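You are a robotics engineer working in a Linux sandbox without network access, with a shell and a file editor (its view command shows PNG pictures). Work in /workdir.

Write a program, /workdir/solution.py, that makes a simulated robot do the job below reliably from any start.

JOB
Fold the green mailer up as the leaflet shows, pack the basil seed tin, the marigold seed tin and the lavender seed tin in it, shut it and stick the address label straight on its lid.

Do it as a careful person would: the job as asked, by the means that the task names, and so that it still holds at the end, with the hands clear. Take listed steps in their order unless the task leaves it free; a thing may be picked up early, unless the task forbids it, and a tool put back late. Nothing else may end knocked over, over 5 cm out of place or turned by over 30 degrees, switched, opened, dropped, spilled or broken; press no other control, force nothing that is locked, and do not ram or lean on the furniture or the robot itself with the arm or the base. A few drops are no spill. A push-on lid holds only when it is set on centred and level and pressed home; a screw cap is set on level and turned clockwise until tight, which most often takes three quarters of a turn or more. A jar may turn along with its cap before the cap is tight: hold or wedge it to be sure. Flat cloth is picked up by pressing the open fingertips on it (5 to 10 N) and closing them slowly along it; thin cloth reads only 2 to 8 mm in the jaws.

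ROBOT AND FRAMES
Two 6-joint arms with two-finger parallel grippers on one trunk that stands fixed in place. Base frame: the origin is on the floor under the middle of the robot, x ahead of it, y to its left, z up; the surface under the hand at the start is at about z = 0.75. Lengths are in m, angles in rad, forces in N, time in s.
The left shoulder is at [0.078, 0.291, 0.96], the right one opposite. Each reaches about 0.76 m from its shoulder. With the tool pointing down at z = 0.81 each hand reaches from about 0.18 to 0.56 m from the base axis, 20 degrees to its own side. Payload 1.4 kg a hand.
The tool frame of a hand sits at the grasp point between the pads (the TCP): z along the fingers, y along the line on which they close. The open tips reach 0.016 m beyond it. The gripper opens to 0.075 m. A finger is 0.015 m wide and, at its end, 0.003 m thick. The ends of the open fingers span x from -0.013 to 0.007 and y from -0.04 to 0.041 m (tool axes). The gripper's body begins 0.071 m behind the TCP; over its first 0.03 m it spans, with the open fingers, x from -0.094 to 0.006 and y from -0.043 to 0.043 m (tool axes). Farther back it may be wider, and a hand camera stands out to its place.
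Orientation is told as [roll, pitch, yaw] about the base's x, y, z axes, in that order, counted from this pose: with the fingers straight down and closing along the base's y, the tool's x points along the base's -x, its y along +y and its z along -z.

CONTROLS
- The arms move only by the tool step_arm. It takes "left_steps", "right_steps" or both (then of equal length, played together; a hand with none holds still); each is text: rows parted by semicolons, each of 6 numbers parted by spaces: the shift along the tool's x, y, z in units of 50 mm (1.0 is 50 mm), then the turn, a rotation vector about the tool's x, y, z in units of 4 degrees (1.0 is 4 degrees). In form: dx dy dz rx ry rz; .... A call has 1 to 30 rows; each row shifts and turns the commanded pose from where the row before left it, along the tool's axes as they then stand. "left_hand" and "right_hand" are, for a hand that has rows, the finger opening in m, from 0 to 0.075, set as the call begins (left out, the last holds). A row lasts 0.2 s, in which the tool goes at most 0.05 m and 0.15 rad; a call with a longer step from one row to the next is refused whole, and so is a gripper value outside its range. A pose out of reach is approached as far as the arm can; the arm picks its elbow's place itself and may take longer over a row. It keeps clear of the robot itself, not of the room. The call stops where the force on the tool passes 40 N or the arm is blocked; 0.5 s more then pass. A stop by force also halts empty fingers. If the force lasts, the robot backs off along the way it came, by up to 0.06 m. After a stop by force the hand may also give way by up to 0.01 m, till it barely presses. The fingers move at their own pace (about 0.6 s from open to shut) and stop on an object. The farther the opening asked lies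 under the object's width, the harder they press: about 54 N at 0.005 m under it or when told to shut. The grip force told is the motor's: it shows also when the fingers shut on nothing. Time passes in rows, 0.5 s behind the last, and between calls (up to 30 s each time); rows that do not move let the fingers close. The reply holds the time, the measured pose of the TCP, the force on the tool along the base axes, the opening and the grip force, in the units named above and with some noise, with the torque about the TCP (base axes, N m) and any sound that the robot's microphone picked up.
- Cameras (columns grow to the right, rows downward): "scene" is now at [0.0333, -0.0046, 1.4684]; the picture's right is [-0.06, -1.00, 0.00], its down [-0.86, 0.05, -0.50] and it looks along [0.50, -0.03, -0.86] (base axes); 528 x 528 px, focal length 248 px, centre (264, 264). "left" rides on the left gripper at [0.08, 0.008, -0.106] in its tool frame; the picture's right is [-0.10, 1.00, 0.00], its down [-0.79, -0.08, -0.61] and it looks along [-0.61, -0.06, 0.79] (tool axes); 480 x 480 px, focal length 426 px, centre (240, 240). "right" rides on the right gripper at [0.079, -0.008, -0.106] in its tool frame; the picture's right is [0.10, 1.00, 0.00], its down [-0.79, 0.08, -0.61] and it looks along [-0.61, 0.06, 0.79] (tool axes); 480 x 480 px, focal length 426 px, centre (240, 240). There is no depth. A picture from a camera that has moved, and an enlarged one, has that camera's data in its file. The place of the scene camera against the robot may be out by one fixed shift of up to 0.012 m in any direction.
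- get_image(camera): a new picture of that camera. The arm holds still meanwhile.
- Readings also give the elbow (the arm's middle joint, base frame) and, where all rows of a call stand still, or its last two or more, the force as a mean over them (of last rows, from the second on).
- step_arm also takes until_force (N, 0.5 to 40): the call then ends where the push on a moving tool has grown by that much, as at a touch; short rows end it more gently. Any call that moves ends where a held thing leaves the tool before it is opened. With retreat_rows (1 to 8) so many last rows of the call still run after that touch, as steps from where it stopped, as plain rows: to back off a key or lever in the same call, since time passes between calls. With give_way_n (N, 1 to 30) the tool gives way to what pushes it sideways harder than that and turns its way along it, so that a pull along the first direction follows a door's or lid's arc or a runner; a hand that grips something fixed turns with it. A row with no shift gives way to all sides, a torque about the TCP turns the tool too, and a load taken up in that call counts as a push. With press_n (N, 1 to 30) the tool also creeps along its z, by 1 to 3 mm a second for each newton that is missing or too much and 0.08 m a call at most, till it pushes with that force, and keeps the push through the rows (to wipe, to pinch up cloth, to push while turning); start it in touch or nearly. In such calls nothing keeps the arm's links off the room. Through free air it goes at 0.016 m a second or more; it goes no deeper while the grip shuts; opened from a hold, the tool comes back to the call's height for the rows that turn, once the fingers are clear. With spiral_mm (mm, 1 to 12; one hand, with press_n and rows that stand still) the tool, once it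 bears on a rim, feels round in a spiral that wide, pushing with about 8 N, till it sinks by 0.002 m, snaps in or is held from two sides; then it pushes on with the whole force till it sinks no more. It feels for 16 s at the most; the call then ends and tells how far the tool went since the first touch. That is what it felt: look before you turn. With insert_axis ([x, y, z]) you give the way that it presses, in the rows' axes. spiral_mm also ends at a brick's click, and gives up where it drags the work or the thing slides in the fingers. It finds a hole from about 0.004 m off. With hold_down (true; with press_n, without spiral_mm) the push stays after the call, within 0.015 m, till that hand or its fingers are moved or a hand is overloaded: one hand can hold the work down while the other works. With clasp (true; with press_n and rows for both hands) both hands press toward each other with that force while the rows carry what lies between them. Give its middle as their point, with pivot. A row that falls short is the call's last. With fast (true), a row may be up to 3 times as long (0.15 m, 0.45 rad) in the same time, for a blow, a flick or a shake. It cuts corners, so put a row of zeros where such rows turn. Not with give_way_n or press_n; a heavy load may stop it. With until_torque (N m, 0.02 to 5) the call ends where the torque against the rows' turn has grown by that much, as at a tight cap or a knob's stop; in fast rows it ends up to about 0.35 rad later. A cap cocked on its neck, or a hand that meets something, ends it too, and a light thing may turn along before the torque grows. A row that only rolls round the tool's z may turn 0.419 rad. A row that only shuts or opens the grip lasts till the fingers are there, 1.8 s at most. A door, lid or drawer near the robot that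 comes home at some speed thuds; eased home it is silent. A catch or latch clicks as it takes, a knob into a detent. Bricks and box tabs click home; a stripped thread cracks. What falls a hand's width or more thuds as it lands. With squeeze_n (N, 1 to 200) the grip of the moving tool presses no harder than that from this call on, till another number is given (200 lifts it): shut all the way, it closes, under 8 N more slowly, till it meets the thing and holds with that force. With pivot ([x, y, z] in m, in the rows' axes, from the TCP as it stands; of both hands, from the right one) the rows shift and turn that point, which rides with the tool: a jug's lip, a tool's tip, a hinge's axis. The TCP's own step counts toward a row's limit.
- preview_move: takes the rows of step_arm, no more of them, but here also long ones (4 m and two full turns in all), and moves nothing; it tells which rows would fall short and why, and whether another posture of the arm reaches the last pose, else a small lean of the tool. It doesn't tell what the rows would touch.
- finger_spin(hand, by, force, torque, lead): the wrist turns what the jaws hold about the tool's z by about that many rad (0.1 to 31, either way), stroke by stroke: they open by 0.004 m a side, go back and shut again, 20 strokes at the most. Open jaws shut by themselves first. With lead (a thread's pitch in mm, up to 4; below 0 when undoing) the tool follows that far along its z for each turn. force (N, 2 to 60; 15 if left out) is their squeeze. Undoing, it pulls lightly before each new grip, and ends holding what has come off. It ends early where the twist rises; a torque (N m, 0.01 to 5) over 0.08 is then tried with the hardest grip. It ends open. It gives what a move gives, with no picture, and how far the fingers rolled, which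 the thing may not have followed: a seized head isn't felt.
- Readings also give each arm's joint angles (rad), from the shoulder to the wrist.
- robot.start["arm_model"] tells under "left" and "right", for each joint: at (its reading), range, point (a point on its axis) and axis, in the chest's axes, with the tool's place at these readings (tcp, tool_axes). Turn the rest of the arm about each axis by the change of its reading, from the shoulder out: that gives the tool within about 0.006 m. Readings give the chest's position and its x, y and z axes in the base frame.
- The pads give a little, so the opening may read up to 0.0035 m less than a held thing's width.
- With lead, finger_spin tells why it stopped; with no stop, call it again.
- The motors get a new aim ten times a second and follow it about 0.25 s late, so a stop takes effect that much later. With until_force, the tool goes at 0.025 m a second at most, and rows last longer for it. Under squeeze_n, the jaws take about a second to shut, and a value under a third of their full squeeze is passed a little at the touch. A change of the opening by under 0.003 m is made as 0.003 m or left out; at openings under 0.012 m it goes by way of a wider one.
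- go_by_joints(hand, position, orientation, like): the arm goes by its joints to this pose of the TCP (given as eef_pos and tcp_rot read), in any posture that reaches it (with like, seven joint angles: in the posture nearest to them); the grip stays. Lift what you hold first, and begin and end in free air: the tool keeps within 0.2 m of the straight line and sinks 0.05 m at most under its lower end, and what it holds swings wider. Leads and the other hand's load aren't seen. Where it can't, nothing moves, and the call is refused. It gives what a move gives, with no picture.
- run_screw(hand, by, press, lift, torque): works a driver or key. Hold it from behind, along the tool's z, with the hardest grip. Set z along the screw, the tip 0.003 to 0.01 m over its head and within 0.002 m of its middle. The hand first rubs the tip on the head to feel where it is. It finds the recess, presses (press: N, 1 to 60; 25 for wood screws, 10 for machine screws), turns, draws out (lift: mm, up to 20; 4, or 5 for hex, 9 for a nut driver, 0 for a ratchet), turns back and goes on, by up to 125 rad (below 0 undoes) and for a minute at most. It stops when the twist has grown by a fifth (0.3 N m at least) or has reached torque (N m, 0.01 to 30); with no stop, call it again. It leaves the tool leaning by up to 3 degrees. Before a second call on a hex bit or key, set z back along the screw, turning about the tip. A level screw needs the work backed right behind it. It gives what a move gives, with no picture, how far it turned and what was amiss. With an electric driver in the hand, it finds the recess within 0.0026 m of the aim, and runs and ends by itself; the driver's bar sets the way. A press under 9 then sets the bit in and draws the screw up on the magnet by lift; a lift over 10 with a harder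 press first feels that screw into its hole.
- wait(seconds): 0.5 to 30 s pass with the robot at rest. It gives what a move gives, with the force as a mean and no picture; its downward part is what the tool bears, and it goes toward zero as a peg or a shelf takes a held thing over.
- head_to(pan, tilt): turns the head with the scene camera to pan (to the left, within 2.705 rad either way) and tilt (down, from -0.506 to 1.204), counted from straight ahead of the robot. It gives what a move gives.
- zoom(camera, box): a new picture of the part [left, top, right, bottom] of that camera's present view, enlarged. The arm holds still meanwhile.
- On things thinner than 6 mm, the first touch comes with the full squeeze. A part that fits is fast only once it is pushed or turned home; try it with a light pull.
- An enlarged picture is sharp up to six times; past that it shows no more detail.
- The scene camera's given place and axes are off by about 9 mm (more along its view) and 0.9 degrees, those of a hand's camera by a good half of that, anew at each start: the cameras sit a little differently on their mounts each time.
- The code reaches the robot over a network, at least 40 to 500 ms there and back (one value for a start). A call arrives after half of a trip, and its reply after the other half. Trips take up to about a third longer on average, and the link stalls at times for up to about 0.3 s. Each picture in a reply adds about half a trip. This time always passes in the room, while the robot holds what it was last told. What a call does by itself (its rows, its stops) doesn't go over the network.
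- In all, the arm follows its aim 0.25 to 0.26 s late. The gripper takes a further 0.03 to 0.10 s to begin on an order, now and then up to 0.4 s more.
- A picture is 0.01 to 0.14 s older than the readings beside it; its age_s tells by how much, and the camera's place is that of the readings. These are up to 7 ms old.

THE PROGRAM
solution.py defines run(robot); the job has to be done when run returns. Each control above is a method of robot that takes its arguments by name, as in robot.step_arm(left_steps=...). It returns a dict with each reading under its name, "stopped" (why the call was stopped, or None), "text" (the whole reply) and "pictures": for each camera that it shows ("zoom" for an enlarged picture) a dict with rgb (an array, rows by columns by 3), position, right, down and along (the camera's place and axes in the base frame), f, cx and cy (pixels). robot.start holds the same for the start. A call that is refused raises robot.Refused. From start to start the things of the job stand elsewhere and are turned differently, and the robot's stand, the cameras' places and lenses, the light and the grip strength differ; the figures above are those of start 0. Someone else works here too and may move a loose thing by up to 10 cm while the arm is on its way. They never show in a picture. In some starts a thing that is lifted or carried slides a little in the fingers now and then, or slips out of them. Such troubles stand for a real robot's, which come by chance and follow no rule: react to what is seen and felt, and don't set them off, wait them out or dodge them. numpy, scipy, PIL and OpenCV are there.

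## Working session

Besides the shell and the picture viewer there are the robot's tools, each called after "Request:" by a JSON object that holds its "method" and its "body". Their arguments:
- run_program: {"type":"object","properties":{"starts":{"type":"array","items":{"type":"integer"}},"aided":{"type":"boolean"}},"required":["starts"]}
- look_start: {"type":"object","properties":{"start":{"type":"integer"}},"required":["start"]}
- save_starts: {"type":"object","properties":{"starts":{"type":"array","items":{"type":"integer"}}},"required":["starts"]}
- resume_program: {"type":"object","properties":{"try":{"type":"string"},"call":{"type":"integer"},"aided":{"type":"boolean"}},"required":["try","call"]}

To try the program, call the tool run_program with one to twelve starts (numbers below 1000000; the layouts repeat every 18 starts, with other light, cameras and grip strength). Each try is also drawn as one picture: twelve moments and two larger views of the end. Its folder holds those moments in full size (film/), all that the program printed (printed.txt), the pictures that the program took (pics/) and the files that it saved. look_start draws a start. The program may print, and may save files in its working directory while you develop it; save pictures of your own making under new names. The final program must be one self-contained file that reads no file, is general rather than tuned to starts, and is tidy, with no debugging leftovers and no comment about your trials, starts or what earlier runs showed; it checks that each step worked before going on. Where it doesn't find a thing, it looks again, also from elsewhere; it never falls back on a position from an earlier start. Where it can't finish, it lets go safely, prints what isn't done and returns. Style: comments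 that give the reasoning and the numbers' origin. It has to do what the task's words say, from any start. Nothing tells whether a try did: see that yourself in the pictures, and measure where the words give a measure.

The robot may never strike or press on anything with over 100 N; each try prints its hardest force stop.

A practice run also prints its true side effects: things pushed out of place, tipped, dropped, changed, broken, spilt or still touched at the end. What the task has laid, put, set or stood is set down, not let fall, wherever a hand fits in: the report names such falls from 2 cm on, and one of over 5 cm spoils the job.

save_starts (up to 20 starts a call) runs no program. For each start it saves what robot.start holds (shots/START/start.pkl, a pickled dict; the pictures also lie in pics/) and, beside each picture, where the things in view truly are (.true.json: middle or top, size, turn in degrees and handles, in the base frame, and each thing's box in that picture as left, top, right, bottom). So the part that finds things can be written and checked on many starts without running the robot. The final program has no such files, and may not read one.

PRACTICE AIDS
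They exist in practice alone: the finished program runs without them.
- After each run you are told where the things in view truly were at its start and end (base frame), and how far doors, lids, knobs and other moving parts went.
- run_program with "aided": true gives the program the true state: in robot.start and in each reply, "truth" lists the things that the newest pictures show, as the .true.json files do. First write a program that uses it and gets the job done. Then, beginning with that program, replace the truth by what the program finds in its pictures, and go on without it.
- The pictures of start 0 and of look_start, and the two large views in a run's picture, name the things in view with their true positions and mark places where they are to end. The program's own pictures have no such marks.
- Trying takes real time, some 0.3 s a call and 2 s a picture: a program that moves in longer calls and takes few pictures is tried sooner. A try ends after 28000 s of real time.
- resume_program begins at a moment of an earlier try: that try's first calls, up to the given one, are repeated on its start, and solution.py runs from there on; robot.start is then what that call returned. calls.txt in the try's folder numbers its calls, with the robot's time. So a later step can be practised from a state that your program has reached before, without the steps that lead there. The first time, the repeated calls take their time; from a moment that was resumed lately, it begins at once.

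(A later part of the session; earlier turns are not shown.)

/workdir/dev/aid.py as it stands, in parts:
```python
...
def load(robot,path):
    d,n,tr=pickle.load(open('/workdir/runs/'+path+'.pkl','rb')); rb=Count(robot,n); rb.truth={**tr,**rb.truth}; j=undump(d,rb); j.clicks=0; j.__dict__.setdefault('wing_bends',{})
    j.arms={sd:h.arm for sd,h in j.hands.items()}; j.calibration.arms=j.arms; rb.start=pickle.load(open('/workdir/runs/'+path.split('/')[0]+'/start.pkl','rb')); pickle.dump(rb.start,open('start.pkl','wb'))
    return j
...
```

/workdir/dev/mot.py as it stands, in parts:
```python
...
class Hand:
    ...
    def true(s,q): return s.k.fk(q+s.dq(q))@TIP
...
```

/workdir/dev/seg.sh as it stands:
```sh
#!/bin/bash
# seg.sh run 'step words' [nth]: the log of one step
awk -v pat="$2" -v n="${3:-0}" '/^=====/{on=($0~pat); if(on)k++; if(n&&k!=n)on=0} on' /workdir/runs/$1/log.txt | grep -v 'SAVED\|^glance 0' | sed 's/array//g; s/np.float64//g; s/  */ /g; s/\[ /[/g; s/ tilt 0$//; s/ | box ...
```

```bash
cd /workdir; W=220 dev/seg.sh 087_start164 'fold up the front' 0 | head -30; cat src/a_geo.py | sed -n 1,200p
```

```text
===== fold up the front wall
place [399. -4. -39.] 0.59 [412. -6. -38.] 1.00
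 SAYS 127 left hand out of reach, approached as far as the arm can: row 17 (row 17: the arm would meet the other arm; short by 0.008 m and 0.0 rad)
TROUBLE a move was refused: it found no way there; nothing moved R p=[108 -1 0] lag=[0 0 0] F=[-1 0 12] w=0.0 L p=[-119 -7 43] lag=[0 0 0] F=[0 -2 0] w=0.0 |
 SAYS 134 left hand out of reach, approached as far as the arm can: row 1 (row 1: the arm would meet the other arm; short by 0.008 m and 0.0 rad)
 [m0 #2]
seen [395. -7. -38.] Rw=-2
look |
===== fold up the front wall
place [395. -7. -38.] 0.47 [412. -6. -38.] 1.00
 SAYS 148 left hand out of reach, approached as far as the arm can: row 17 (row 17: the arm would meet the other arm; short by 0.01 m and 0.0 rad)
TROUBLE a move was refused: it found no way there; nothing moved R p=[108 -2 0] lag=[0 0 0] F=[1 0 11] w=0.0 L p=[-119 -7 43] lag=[0 0 0] F=[1 -3 0] w=0.0 |
 SAYS 155 left hand out of reach, approached as far as the arm can: row 1 (row 1: the arm would meet the other arm; short by 0.01 m and 0.0 rad)
 [m0 #3]
seen [388. -12. -37.] Rfe=2 Rw=-2
look |
===== fold up the front wall
place [388. -12. -37.] 0.21 [412. -12. -38.] 1.00
 SAYS 169 left hand out of reach, approached as far as the arm can: row 17 (row 17: the arm would meet the other arm; short by 0.012 m and 0.0 rad)
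TROUBLE a move was refused: it found no way there; nothing moved R p=[109 -3 0] lag=[0 0 0] F=[0 1 10] w=0.0 L p=[-121 -9 44] lag=[0 0 0] F=[0 -3 0] w=0.0 |
 SAYS 176 left hand out of reach, approached as far as the arm can: row 1 (row 1: the arm would meet the other arm; short by 0.008 m and 0.0 rad)
 [m0 #4]
seen [383. -16. -37.] Rfe=3 Rw=-2
look |
===== fold up the front wall
place [383. -16. -37.] 0.23 [412. -18. -36.] 1.00
 SAYS 191 left hand out of reach, approached as far as the arm can: row 17 (row 17: the arm would meet the other arm; short by 0.01 m and 0.0 rad)
TROUBLE a move was refused: it found no way there; nothing moved R p=[107 1 0] lag=[0 0 0] F=[-1 0 11] w=0.0 L p=[-119 -4 43] lag=[0 0 0] F=[0 -3 0] w=0.0 |
 SAYS 198 left hand out of reach, approached as far as the arm can: row 1 (row 1: the arm would meet the other arm; short by 0.005 m and 0.0 rad)
 [m0 #5]
"""Fold the green mailer, pack three seed tins, shut it and label it.

Lengths are in mm, angles in degrees (joints in rad), forces in N. A pose is a 4 x 4 matrix.
The box frame has its origin on the table under the middle of the mailer's floor, x to the right
along the front wall, y toward the lid and z up. "side" is +1 for right and -1 for left.
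"""
import re
from collections import Counter
from contextlib import suppress

import cv2
import numpy as np
from scipy.ndimage import map_coordinates
from scipy.optimize import least_squares
from scipy.spatial.distance import cdist
from scipy.spatial.transform import Rotation

X, Y, Z = np.eye(3)
RIGHT, LEFT = 1, -1
NAME = {RIGHT: "right", LEFT: "left"}
TABLE_Z = 750.0  # given with the task


class Trouble(Exception):
    """A step could not be done as planned; the caller looks again and decides."""


# ---------------------------------------------------------------- geometry

def sin(deg):
    return np.sin(np.radians(deg))


def cos(deg):
    return np.cos(np.radians(deg))


def unit(v):
    return np.asarray(v, float) / np.linalg.norm(v)


def cross(a, b):
    return np.array([a[1] * b[2] - a[2] * b[1], a[2] * b[0] - a[0] * b[2], a[0] * b[1] - a[1] * b[0]])


def exp_rot(v):
    """Rotation matrix of a rotation vector in rad."""
    t = np.linalg.norm(v)
    if t < 1e-12:
        return np.eye(3)
    k = np.array([[0, -v[2], v[1]], [v[2], 0, -v[0]], [-v[1], v[0], 0]]) / t
    return np.eye(3) + np.sin(t) * k + (1 - np.cos(t)) * k @ k


def log_rot(r):
    return Rotation.from_matrix(r).as_rotvec()


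def pose(r=np.eye(3), p=(0, 0, 0)):
    t = np.eye(4)
    t[:3, :3], t[:3, 3] = r, p
    return t


def shift(x, y, z):
    return pose(p=(x, y, z))


def turn(axis, deg, about=(0, 0, 0)):
    r = exp_rot(np.asarray(axis, float) * np.radians(deg))
    return pose(r, about - r @ about)


def inverse(t):
    return pose(t[:3, :3].T, -t[:3, :3].T @ t[:3, 3])


def apply(t, points):
    """Moves points by a pose, or by each of a stack of poses."""
    return np.asarray(points, float) @ np.swapaxes(t[..., :3, :3], -1, -2) + (t[:3, 3] if t.ndim == 2 else t[:, None, :3, 3])


def nudge(x):
    """A small pose from three shifts (mm) and three turns (mrad)."""
    return pose(exp_rot(np.asarray(x[3:]) / 1000), x[:3])


def nudge_of(t):
    return np.r_[t[:3, 3], log_rot(t[:3, :3]) * 1000]


def blend(a, b, f):
    w = log_rot(b[:3, :3] @ a[:3, :3].T)
    return pose(exp_rot(w * f) @ a[:3, :3], a[:3, 3] + f * (b[:3, 3] - a[:3, 3]))


def gap(a, b):
    """Distance (mm) and angle (degrees) between two poses."""
    return np.linalg.norm(a[:3, 3] - b[:3, 3]), np.degrees(np.linalg.norm(log_rot(a[:3, :3] @ b[:3, :3].T)))


def hand_pose(tip, back, camera):
    """Pose of the fingertips: back points from them to the wrist, camera roughly to the camera's side."""
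    z = -unit(back)
    x = unit(camera - (np.dot(camera, z)) * z)
    return pose(np.c_[x, cross(z, x), z], tip)


def box_frame(x, y, yaw):
    """Box frame in the base frame; yaw 0 has the lid pointing straight away from the robot."""
    x, y, yaw = np.broadcast_arrays(x, y, yaw)
    o = 0.0 * x
    rows = [[sin(yaw), cos(yaw), o, x], [-cos(yaw), sin(yaw), o, y], [o, o, o + 1, o + TABLE_Z], [o, o, o, o + 1]]
    return np.moveaxis(np.array(rows), (0, 1), (-2, -1))


def place_of(frame):
    return np.array([frame[0, 3], frame[1, 3], np.degrees(np.arctan2(frame[1, 1], frame[0, 1]))])


# ---------------------------------------------------------------- the mailer
# Measured on enlarged pictures of the flat blank. The card is 2 thick and bends about its middle.

FLOOR_X, FLOOR_Y = 85.75, 53.5  # creases of the side walls, and of the front and back walls
WALL = 49.7                     # height of the walls
EAR_X, TOP_X, INNER_X = 83.3, 135.7, 140.5
LID_Y, WING_X, TUCK_Y = 103.4, 77.3, 207.0
MID = 1.0


def both_halves(half):
    return half + [(-x, y) for x, y in reversed(half)]


def mailer_panels():
    """name: (parent, point on the crease, axis of folding up, outline in the flat blank)."""
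    ear = [(EAR_X, 55.2), (128.5, 55.3), (132.3, 59.2), (132.3, 86.2), (107.8, 100.2), (EAR_X, 102.0)]
    tuck = [(73.3, TUCK_Y), (73.3, 233), (71, 242), (64, 250), (53, 253.3)]
    wing = [(WING_X, 104.5), (88.5, 109.5), (99.5, 119.5), (109.5, 134), (119.1, 149.8), (119.1, 189.4), (WING_X, 204.7)]
    panels = {
        "floor": (None, None, None, both_halves([(FLOOR_X, -FLOOR_Y), (FLOOR_X, FLOOR_Y)])),
        "front": ("floor", (0, -FLOOR_Y), -X, both_halves([(EAR_X, -103.0), (EAR_X, -FLOOR_Y)])),
        "back": ("floor", (0, FLOOR_Y), X, both_halves([(EAR_X, FLOOR_Y), (EAR_X, LID_Y)])),
        "lid": ("back", (0, LID_Y), X, both_halves([(WING_X, LID_Y), (WING_X, TUCK_Y)])),
        "tuck": ("lid", (0, TUCK_Y), X, both_halves(tuck))}
    for side in (RIGHT, LEFT):
        def strip(x0, x1, y0, y1):
            return [(x0, -y0), (x1, -y1), (x1, y1), (x0, y0)]
        parts = {"front ear": ("front", EAR_X, [(x, -y) for x, y in reversed(ear)]),
                 "back ear": ("back", EAR_X, ear),
                 "outer": ("floor", FLOOR_X, strip(FLOOR_X, TOP_X, 53.8, 53.8)),
                 "top": (("outer", side), TOP_X, strip(TOP_X, INNER_X, 51.8, 51.5)),
                 "inner": (("top", side), INNER_X, strip(INNER_X, 188.5, 51.5, 48.3)),
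                 "wing": ("lid", WING_X, wing)}
        for name, (parent, crease, outline) in parts.items():
            outline = [(side * x, y) for x, y in outline][::side]
            panels[name, side] = (parent, (side * crease, 0), -side * Y, outline)
    return {name: (parent, at and np.array([*at, MID]), axis, np.array([(x, y, MID) for x, y in outline]))
            for name, (parent, at, axis, outline) in panels.items()}


PANELS = mailer_panels()


def panel_poses(angles):
    """For each panel, the pose that takes its points from the flat blank to the box frame."""
    poses = {"floor": np.eye(4)}
    for name, (parent, at, axis, _) in PANELS.items():
        if parent:
            poses[name] = poses[parent] @ turn(axis, angles.get(name, 0), at)
    return poses


def rolled(angles, side):
    return angles["outer", side] > 85


def tuck_folded(angles):
    return angles["tuck"] > 52


def lid_down(angles):
    return angles["lid"] > 60


# ---------------------------------------------------------------- the arms

TIP = shift(0, 0, 16)  # the fingertips end 16 beyond the TCP
DOWN = np.diag([-1.0, 1, -1])
JOINTS = [0, 1, 3, 4, 5, 6]  # the third of the seven readings is a dummy
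# From readings of small free moves and of pressing on the table: a joint stays put until its aim leads by
# its slack (rad, and more for each N m that it bears), and it gives way by 1 / STIFFNESS (rad per N mm).
SLACK, SLACK_BY_LOAD = np.array([[6, 3.8, 3, 10, 10.7, 12.5], [2, 2, 2, 6.5, 14, 14]]) / 1000
STIFFNESS = np.array([70, 70, 70, 10, 10.5, 10]) * 1000.0
LEVER = np.array([450, 450, 400, 250, 200, 100])  # about how far a rad of each joint moves the hand
# How an arm differs from its readings, from fits to hand pictures. The rows: the joints' zeros (mrad), their
# sag (mrad per N m), and the places of the hand's camera and of the whole arm (mm and mrad).
USUAL_ERRORS = np.array([[0, 0, 5, 0, 0, 0], [0, .8, .8, 8.5, 4, 0], [0, 0, 0, 0, 0, 0], [5, 0, -3, 0, -18, 0]])
ERROR_SPREADS = np.array([[10, 10, 12, 50, 30, 60], [.1, .7, 1.5, 3, 5, .1], [4, 4, 7, 5, 5, 5], [14, 5, 3, 6, 3, .1]])
PLAY = np.array([1.5, 1.2, .3, 0, 1.3, 1.5]) / 1000  # rad by which a joint trails its motor
```

```bash
cd /workdir; grep -h -A1 "label pinched" runs/08[0-9]_*/log.txt runs/07[5-9]_*/log.txt | grep -v '^--' | cut -c1-120 | grep pinched; for d in runs/08[0-9]_* runs/07[5-9]_*; do grep -H "^way.*(4[05], 1" $d/log.txt | tail -1; done | cut -c1-80; grep -n "FEEDER" src/*.py | head -20
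```

```text
label pinched R p=[ 338 -237   86] lag=[-2 -4 -9] rot=3 F=[ 0 -3  6] w=0.2 |  | box [-2 -1] 0 tilt 0
label pinched R p=[ 377 -125   87] lag=[-11  -7 -10] rot=3 F=[ 0 -2  2] w=0.3 |  | box [-2 -1] 0 tilt 0
label pinched R p=[ 408 -110   86] lag=[-4 -3 -9] rot=2 F=[-1 -6  4] w=0.2 |  | box [-1 -1] 1 tilt 0
label pinched R p=[323 -33  85] lag=[-3 -3 -8] rot=1 F=[-1 -5  4] w=0.2 |  | box [0 0] 0 tilt 0
label pinched R p=[314 -86  87] lag=[ -5  -7 -10] rot=3 F=[ 0 -2  3] w=0.3 |  | box [ 0 -2] -1 tilt 0
label pinched R p=[ 485 -144   87] lag=[ -2  -2 -10] rot=2 F=[-2 -6  6] w=0.3 |  | box [-2 -1] 0 tilt 0
label pinched R p=[ 408 -209   87] lag=[ -7  -5 -10] rot=2 F=[-3 -3  3] w=0.2 |  | box [-1 -1] 1 tilt 0
label pinched R p=[ 477 -115   88] lag=[-10  -6 -11] rot=2 F=[ 1 -1  2] w=0.3 |  | box [-1  0] -1 tilt 0
label pinched R p=[ 442 -119   89] lag=[ -9  -8 -12] rot=3 F=[ 0 -1  2] w=0.3 |  | box [-2 -1] -0 tilt 0
label pinched R p=[ 296 -149   88] lag=[ -3  -4 -11] rot=2 F=[-1 -6  7] w=0.3 |  | box [0 0] 0 tilt 0
runs/082_start27/log.txt:way 1.00 (40, 1, 20)
runs/084_start109/log.txt:way 1.00 (40, 1, 10)
runs/084_start111/log.txt:way 1.00 (40, 1, 0)
runs/084_start121/log.txt:way 1.00 (40, 1, 0)
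runs/085_start130/log.txt:way 1.00 (40, 1, 0)
runs/085_start134/log.txt:way 1.00 (40, 1, 0)
runs/085_start140/log.txt:way 1.00 (40, 1, 0)
runs/086_start154/log.txt:way 1.00 (40, 1, 20)
runs/086_start156/log.txt:way 1.00 (40, 1, 0)
runs/086_start159/log.txt:way 1.00 (40, 1, 0)
runs/086_start160/log.txt:way 1.00 (40, 1, 0)
runs/087_start168/log.txt:way 1.00 (40, 1, 0)
runs/087_start169/log.txt:way 1.00 (40, 1, 0)
runs/087_start173/log.txt:way 0.68 (40, 1, 20)
runs/079_start27/log.txt:way 1.00 (40, 1, 20)
src/c_things.py:10:FEEDER_TOP = 75
src/e_eyes.py:133:        self.note(None, self.seek("label", lambda picture, point: find_label(picture, point, 650, TABLE_Z + FEEDER_TOP), 660, ALL_OVER))
src/e_eyes.py:140:            self.label, self.things["feeder"] = label, block(label @ shift(24, 0, -FEEDER_TOP / 2), (145, 120, FEEDER_TOP))
src/e_eyes.py:156:        self.note(find_tray(picture), None if self.peeled else find_label(picture, self.label[:3, 3], 170, TABLE_Z + FEEDER_TOP))grep: runs/083_start27/log.txt: No such file or directory
grep: runs/083_start35/log.txt: No such file or directory
grep: runs/083_start36/log.txt: No such file or directory
grep: runs/083_start40/log.txt: No such file or directory
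```

```bash
cd /workdir; ls runs/087_start173 | head -30; cat dev/aid.py | sed -n 1,140p
```

```text
cal.pkl
calls.txt
data.pkl
film
film.png
forces.txt
log.txt
m0.jpg
m1.jpg
m2.jpg
m3.jpg
m4.jpg
m5.jpg
pics
printed.txt
s1.pkl
s10.pkl
s11.pkl
s12.pkl
s13.pkl
s14.pkl
s15.pkl
s16.pkl
s17.pkl
s18.pkl
s19.pkl
s2.pkl
s20.pkl
s21.pkl
s22.pkl


# ================= dev only: truth, snapshots, save/resume
import pickle,os,time
np.set_printoptions(suppress=True,linewidth=200)
CAL3={1:([7.4,.1,11.9,14.3,28.7,-34.7],[0,.5,-4.8,16.5,-2.4,0]),-1:([-20.1,34.1,-45.8,78.8,-6.5,-24.6],[0,-1,1.6,16.2,7.1,0])}
TN={'front wall':'front','back wall':'back','lid':'lid','tuck flap':'tuck'}
for _s in(1,-1):
    for _a,_b in(('front ear','front ear'),('back ear','back ear'),('outer wall','outer'),('wall top','top'),('inner wall','inner'),('lid wing','wing')): TN[NAME[_s]+' '+_a]=(_b,_s)
def say(*a): print(*a,file=open('log.txt','a'))
def short(k): return k if isinstance(k,str) else 'RL'[k[1]<0]+''.join(w[0] for w in k[0].split())
class Count:
    def __init__(s,rb,n): s.rb=rb; s.Refused=rb.Refused; s.n=n; s.start=rb.start; s.truth={}; s.last=rb.start; s.note(rb.start)
    def note(s,r):
        s.last=r if 't' in r else s.last
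        new={t['name']:t for t in r.get('truth',[])}; s.truth.update(new)
        if 'green mailer' not in new and new.get('green mailer lid',{}).get('now',0)>80:
            l=new['green mailer lid']; s.truth['green mailer']=dict(name='green mailer',centre=[*l['centre'][:2],.751],yaw=np.degrees(np.arctan2(l['axis'][0],-l['axis'][1]))-90,tilt=0)
        for l in r.get('text','').split('\n'):
            if s.n and l.strip() and not l.startswith(('t:','left_','right_','chest','head pan','zoom','truth','left joints','right joints','stops so far','taken')) and 'of its own' not in l and 'joints allow' not in l: say('   SAYS',s.n,l[:260])
    def __getattr__(s,k):
        f=getattr(s.rb,k)
        def g(**kw):
            s.n+=1; r=f(**kw); s.note(r)
            if 'left_ft_force' in r: print(s.n,k[:4],''.join(a[0] for a in('left','right') if a+'_steps' in kw),*['%s %s F%s w%.0f'%(a[0].upper(),np.int32(np.array(r[a+'_eef_pos'])*1000),np.int32(r[a+'_ft_force']),r[a+'_gripper_width']*1000) for a in('left','right')],r.get('stopped') or '',file=open('forces.txt','a'))
            return r
        return g
def dump(o):
    if isinstance(o,Count): return None
    if isinstance(o,Counter): return o
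    if isinstance(o,dict): return {k:dump(v) for k,v in o.items()}
    if isinstance(o,list): return [dump(v) for v in o]
    if type(o).__name__ in globals() and hasattr(o,'__dict__'): return ('OBJ',type(o).__name__,dump(o.__dict__))
    return o
def undump(o,rb):
    if isinstance(o,Counter): return o
    if isinstance(o,dict): return {k:(rb if k=='robot' else undump(v,rb)) for k,v in o.items()}
    if isinstance(o,list): return [undump(v,rb) for v in o]
    if isinstance(o,tuple) and len(o)==3 and isinstance(o[0],str) and o[0]=='OBJ':
        c=globals()[o[1]]; x=c.__new__(c); x.__dict__.update(undump(o[2],rb)); return x
    return o
def save(job,name):
    job.last=None
    pickle.dump((dump(job),job.robot.n,job.robot.truth),open(name+'.pkl','wb')); say('SAVED',name,'call',job.robot.n,'t=%.0f'%job.robot.last.get('t',0))
def load(robot,path):
    d,n,tr=pickle.load(open('/workdir/runs/'+path+'.pkl','rb')); rb=Count(robot,n); rb.truth={**tr,**rb.truth}; j=undump(d,rb); j.clicks=0; j.__dict__.setdefault('wing_bends',{})
    j.arms={sd:h.arm for sd,h in j.hands.items()}; j.calibration.arms=j.arms; rb.start=pickle.load(open('/workdir/runs/'+path.split('/')[0]+'/start.pkl','rb')); pickle.dump(rb.start,open('start.pkl','wb'))
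    return j
def true_state(rb):
    m=rb.truth['green mailer']
    return box_frame(m['centre'][0]*1000,m['centre'][1]*1000,m['yaw']+90),{**dict.fromkeys(PANELS,0),**{TN[n[13:]]:t['now'] for n,t in rb.truth.items() if 'now' in t and n[13:] in TN}}
def gauge(job): return getattr(job,'G',np.eye(4))
def truly(job,name): return apply(gauge(job),np.array(job.robot.truth[name]['centre'])*1000)
def aided(job): return 'green mailer' in job.robot.truth
SHOTS=[]; LASTA={}; DATA=[]
def shot(pic,tag):
    im=cv2.resize(pic['rgb'][...,::-1].copy(),(400,400),interpolation=cv2.INTER_AREA); cv2.putText(im,str(tag),(3,14),0,.5,(0,255,255),1); SHOTS.append(im)
    p=(len(SHOTS)-1)//12*12; S=SHOTS[p:p+12]; S=S+[S[0]*0]*(-len(S)%4); say('   [m%d #%d]'%(p//12,len(SHOTS)-p))
    cv2.imwrite('m%d.jpg'%(p//12),np.vstack([np.hstack(S[i:i+4]) for i in range(0,len(S),4)]))
def angs(a,ref={}): return ' '.join('%s=%.0f'%(short(k),v) for k,v in a.items() if abs(v-ref.get(k,0))>1.5)
def log(job,tag,*sides):
    o='%s'%tag; Bi=inverse(job.frame)
    for s in sides:
        h=job.hands[s]; o+=' %s p=%s lag=%s rot=%.0f F=%s w=%.1f'%(h.name[0].upper(),np.round(apply(Bi,h.tip[:3,3])).astype(int),np.round(Bi[:3,:3]@h.lag).astype(int),gap(h.tip,h.wanted)[1],np.round(Bi[:3,:3]@h.force).astype(int),h.width)
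    if aided(job):
        F,a=true_state(job.robot); F=gauge(job)@F
        o+=' | '+angs(a,{} if tag=='look' else LASTA)+' | box %s %.0f tilt %s'%(np.round(apply(Bi,F[:3,3])[:2]).astype(int),place_of(F)[2]-place_of(job.frame)[2],job.robot.truth['green mailer']['tilt']); LASTA.update({k:v for k,v in a.items() if abs(v-LASTA.get(k,0))>1.5})
    say(o)
def snap(job,tag,*sides,at=(0,20,40),half=170):
    job.zoom(apply(job.frame,at),half); shot(job.last,tag); log(job,tag,*sides)
def handsnap(job,side,tag): job.hand_picture(side); shot(job.last,tag)
def keep(job,kind,**more):
    d=dict(job.last); d['rgb']=cv2.imencode('.png',d['rgb'])[1]; d.pop('truth',0)
    e=dict(kind=kind,data=d,scene=job.calibration.scene,frame=job.frame,angles=dict(job.angles),doing=getattr(job,'doing',''),G=gauge(job),truth=dict(job.robot.truth),**more)
    pickle.dump(e,open('data.pkl','ab'))
def callog(job,side,picture,q,fit):
    keep(job,'cal',side=side,q=q,fit=fit,hq=job.hands[side].q,lead=job.hands[side].lead)
    say('cal',side,None if not fit else nudge_of(inverse(job.frame)@picture.place@inverse(fit[0])).round(1))
def glancelog(job,area):
    keep(job,'glance',area=area); log(job,'glance %.0f'%area)
def tinlog(job,tag,name):
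    if tag in('over','above'): P,q=job.hand_picture(LEFT); keep(job,'tinhand',tag=tag,name=name,tip=job.hands[LEFT].tip,cam=P.place); shot(job.last,tag)
    log(job,tag,LEFT)
    if aided(job) and name+' seed tin' in job.robot.truth:
        t=truly(job,name+' seed tin'); say('     tin in box',apply(inverse(job.frame),t).round(),'in hand',apply(inverse(job.hands[LEFT].tip),t).round(),job.robot.truth[name+' seed tin']['tilt'])
def lablog(job,tag):
    job.hand_picture(RIGHT); keep(job,'labelhand',tag=tag,tip=job.hands[RIGHT].tip,cam=job.arms[RIGHT].camera(job.hands[RIGHT].q)); shot(job.last,tag)
    if tag[:3] not in('lif','bef'): snap(job,tag,RIGHT,at=(0,0,60),half=110); keep(job,'labelscene',tag=tag,tip=job.hands[RIGHT].tip)
    if aided(job):
        t=job.robot.truth['address label']; F=gauge(job)@true_state(job.robot)[0]
        say('     label',apply(inverse(F),truly(job,'address label')).round(),'yaw',round(t['yaw']+90-place_of(true_state(job.robot)[0])[2]),'tilt',t['tilt'],t['foot_top_z'])
def begin(job,what):
    job.doing=what; say('=====',what); job.nb=getattr(job,'nb',0)+1; save(job,'s%d'%job.nb)
def quick(robot,cls):
    """Start with the calibration of an earlier try of the same start."""
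    import glob
    pickle.dump(robot.start,open('start.pkl','wb'))
    src=[p for p in sorted(glob.glob('/workdir/runs/*/cal.pkl')) if np.allclose(pickle.load(open(p[:-7]+'start.pkl','rb'))['left_eef_pos'],robot.start['left_eef_pos'],atol=2e-4) and np.allclose(pickle.load(open(p[:-7]+'start.pkl','rb'))['pictures']['scene']['f'],robot.start['pictures']['scene']['f'])][-1]
    old=undump(pickle.load(open(src,'rb'))[0],None); j=cls(Count(robot,0)); j.park(RIGHT,LEFT); j.call('head_to',pan=-.08,tilt=1.05)
    j.calibration=old.calibration; j.calibration.arms=j.arms; j.calibration.given=camera_pose(j.robot.get_image(camera='scene')['pictures']['scene']); j.calibration.use(np.r_[j.calibration.errors,j.calibration.places.ravel()])
    j.frame,j.G=old.frame,old.G; j.see_room(); say('from',src); return j
FALLBACK=False; Exp=Job
def looklog(s,P,frame,guesses,blind):
    f,b=s.frame,s.angles; s.frame,s.angles=frame,guesses[0]; keep(s,'look',guesses=guesses,blind=np.packbits(blind),est=(f,dict(b))); s.frame,s.angles=f,b
    shot(s.last,'look'); say('seen',place_of(f).round(),angs(b)); log(s,'look')
    if not aided(s): return
    F,a=true_state(s.robot); F=gauge(s)@F; d=np.r_[apply(inverse(F),f[:3,3])[:2],place_of(f)[2]-place_of(F)[2]]
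    err={k:b[k]-a[k] for k in open_hinges(a) if k[0]!='inner'}; err.update({('roll',sd):b['top',sd]+b['inner',sd]-a['top',sd]-a['inner',sd] for sd in(1,-1)})
    if 180-a['back']-a['lid']<30: err={k:v for k,v in err.items() if k=='lid'}
    w={k:v for k,v in err.items() if abs(v)>(2.5 if k[0]=='wing' and a[k]>50 else 4 if k in('front','back') else 7 if k=='lid' else 12)}
    if w or np.abs(d).max()>3: say('OFF',d.round(),' '.join('%s %.0f(%+.0f)'%(short(k),a.get(k,0),v) for k,v in w.items()))
    if FALLBACK and (np.abs(d).max()>7 or any(abs(v)>20 for k,v in err.items() if k in('front','back','lid'))): say('WRONG: truth used'); s.frame,s.angles=F,a
def dev_work(j):
    try: j.work()
    except Trouble as e:
        print('GAVE UP',e); say('GAVE UP',e)
        with suppress(Trouble): j.give_up()
def dev_survey(robot):
    pickle.dump(robot.start,open('start.pkl','wb'))
    j=Job(Count(robot,0)); t=time.time(); j.survey()
    if aided(j):
        F,_=true_state(j.robot); j.G=j.frame@inverse(F)
        say('gauge',(place_of(j.frame)-place_of(F)).round(1),'edge',j.edge,'tray',(j.tray[:3,3]-truly(j,'seed tin tray')).round(),'label',(j.label[:3,3]-truly(j,'address label')).round(),'%.0fs'%(time.time()-t))
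    save(j,'cal'); return j
```

```bash
cd /workdir; grep -n "^125[0-9]\|^124[89]" runs/087_start173/forces.txt | cut -c1-170; awk '$1>=1262 && $1<=1275' runs/087_start173/forces.txt | cut -c1-150; python3 - <<'E'
import json,glob
f=sorted(glob.glob('/workdir/shots/*/pics/*scene.true.json'))[0]
for t in json.load(open(f)) if isinstance(json.load(open(f)),list) else json.load(open(f))['things']:
    if 'label' in t['name'] or 'feeder' in t['name']: print(t)
E
python3 - <<'E'
import cv2,numpy as np
im=cv2.imread('/workdir/runs/087_start173/m4.jpg')
cv2.imwrite('/tmp/v.png',np.hstack([im[400:800,1200:1600],im[800:1200,0:400]]))
E
```

```text
1079:1248 step r L [221 467 988] F[0 0 1] w75 R [ 367 -331  849] F[0 0 1] w30 
1080:1249 step r L [221 467 988] F[1 0 0] w75 R [ 366 -328  848] F[0 0 1] w30 
1081:1250 step r L [221 468 988] F[0 0 0] w75 R [ 371 -322  838] F[-1  0  1] w30 
1082:1251 step r L [221 468 988] F[0 0 0] w75 R [ 375 -322  851] F[0 0 0] w0 stopped in row 1 (right hand): the force on the tool passed its limit at 40 N (the readings a
1083:1252 step r L [221 468 988] F[0 0 0] w75 R [ 375 -322  851] F[0 0 0] w12 
1084:1253 step r L [221 468 988] F[0 0 0] w75 R [ 336 -343  890] F[ 0  1 -1] w12 
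1085:1254 step r L [221 468 988] F[0 0 0] w75 R [ 337 -343  933] F[ 0  0 -1] w12 
1086:1255 step r L [221 468 988] F[0 0 0] w75 R [ 223 -466  990] F[0 0 0] w12 
1087:1256 go_b  L [221 468 988] F[0 0 0] w75 R [ 221 -466  989] F[0 1 0] w12 
1088:1259 step l L [ 362   20 1012] F[-3  1 -1] w75 R [ 222 -466  989] F[-1  0 -1] w12 
1262 step l L [221 468 991] F[1 1 1] w75 R [ 222 -466  989] F[0 1 0] w12 
1264 step r L [221 468 991] F[0 0 0] w75 R [ 332 -344  873] F[0 0 0] w30 
1267 step r L [221 468 991] F[0 1 1] w75 R [ 366 -328  846] F[-1  0  1] w30 
1268 step r L [221 468 990] F[0 1 1] w75 R [ 367 -328  847] F[0 0 1] w30 
1269 step r L [221 468 990] F[0 0 0] w75 R [ 376 -324  841] F[-1  0  0] w30 
1270 step r L [221 468 990] F[1 1 0] w75 R [ 380 -325  850] F[-5 -1  6] w0 
1271 step r L [221 468 990] F[2 0 0] w75 R [ 341 -324  948] F[ 0  1 -1] w0 
1273 step r L [221 468 990] F[0 0 0] w75 R [369 -10 925] F[-1  0  0] w0 
{'name': 'address label', 'centre': [0.475, -0.37, 0.825], 'size': [0.06, 0.095, 0.0], 'yaw': -90.0, 'tilt': 0, 'foot_top_z': [0.824, 0.826], 'box': [363, 228, 390, 254]}
```

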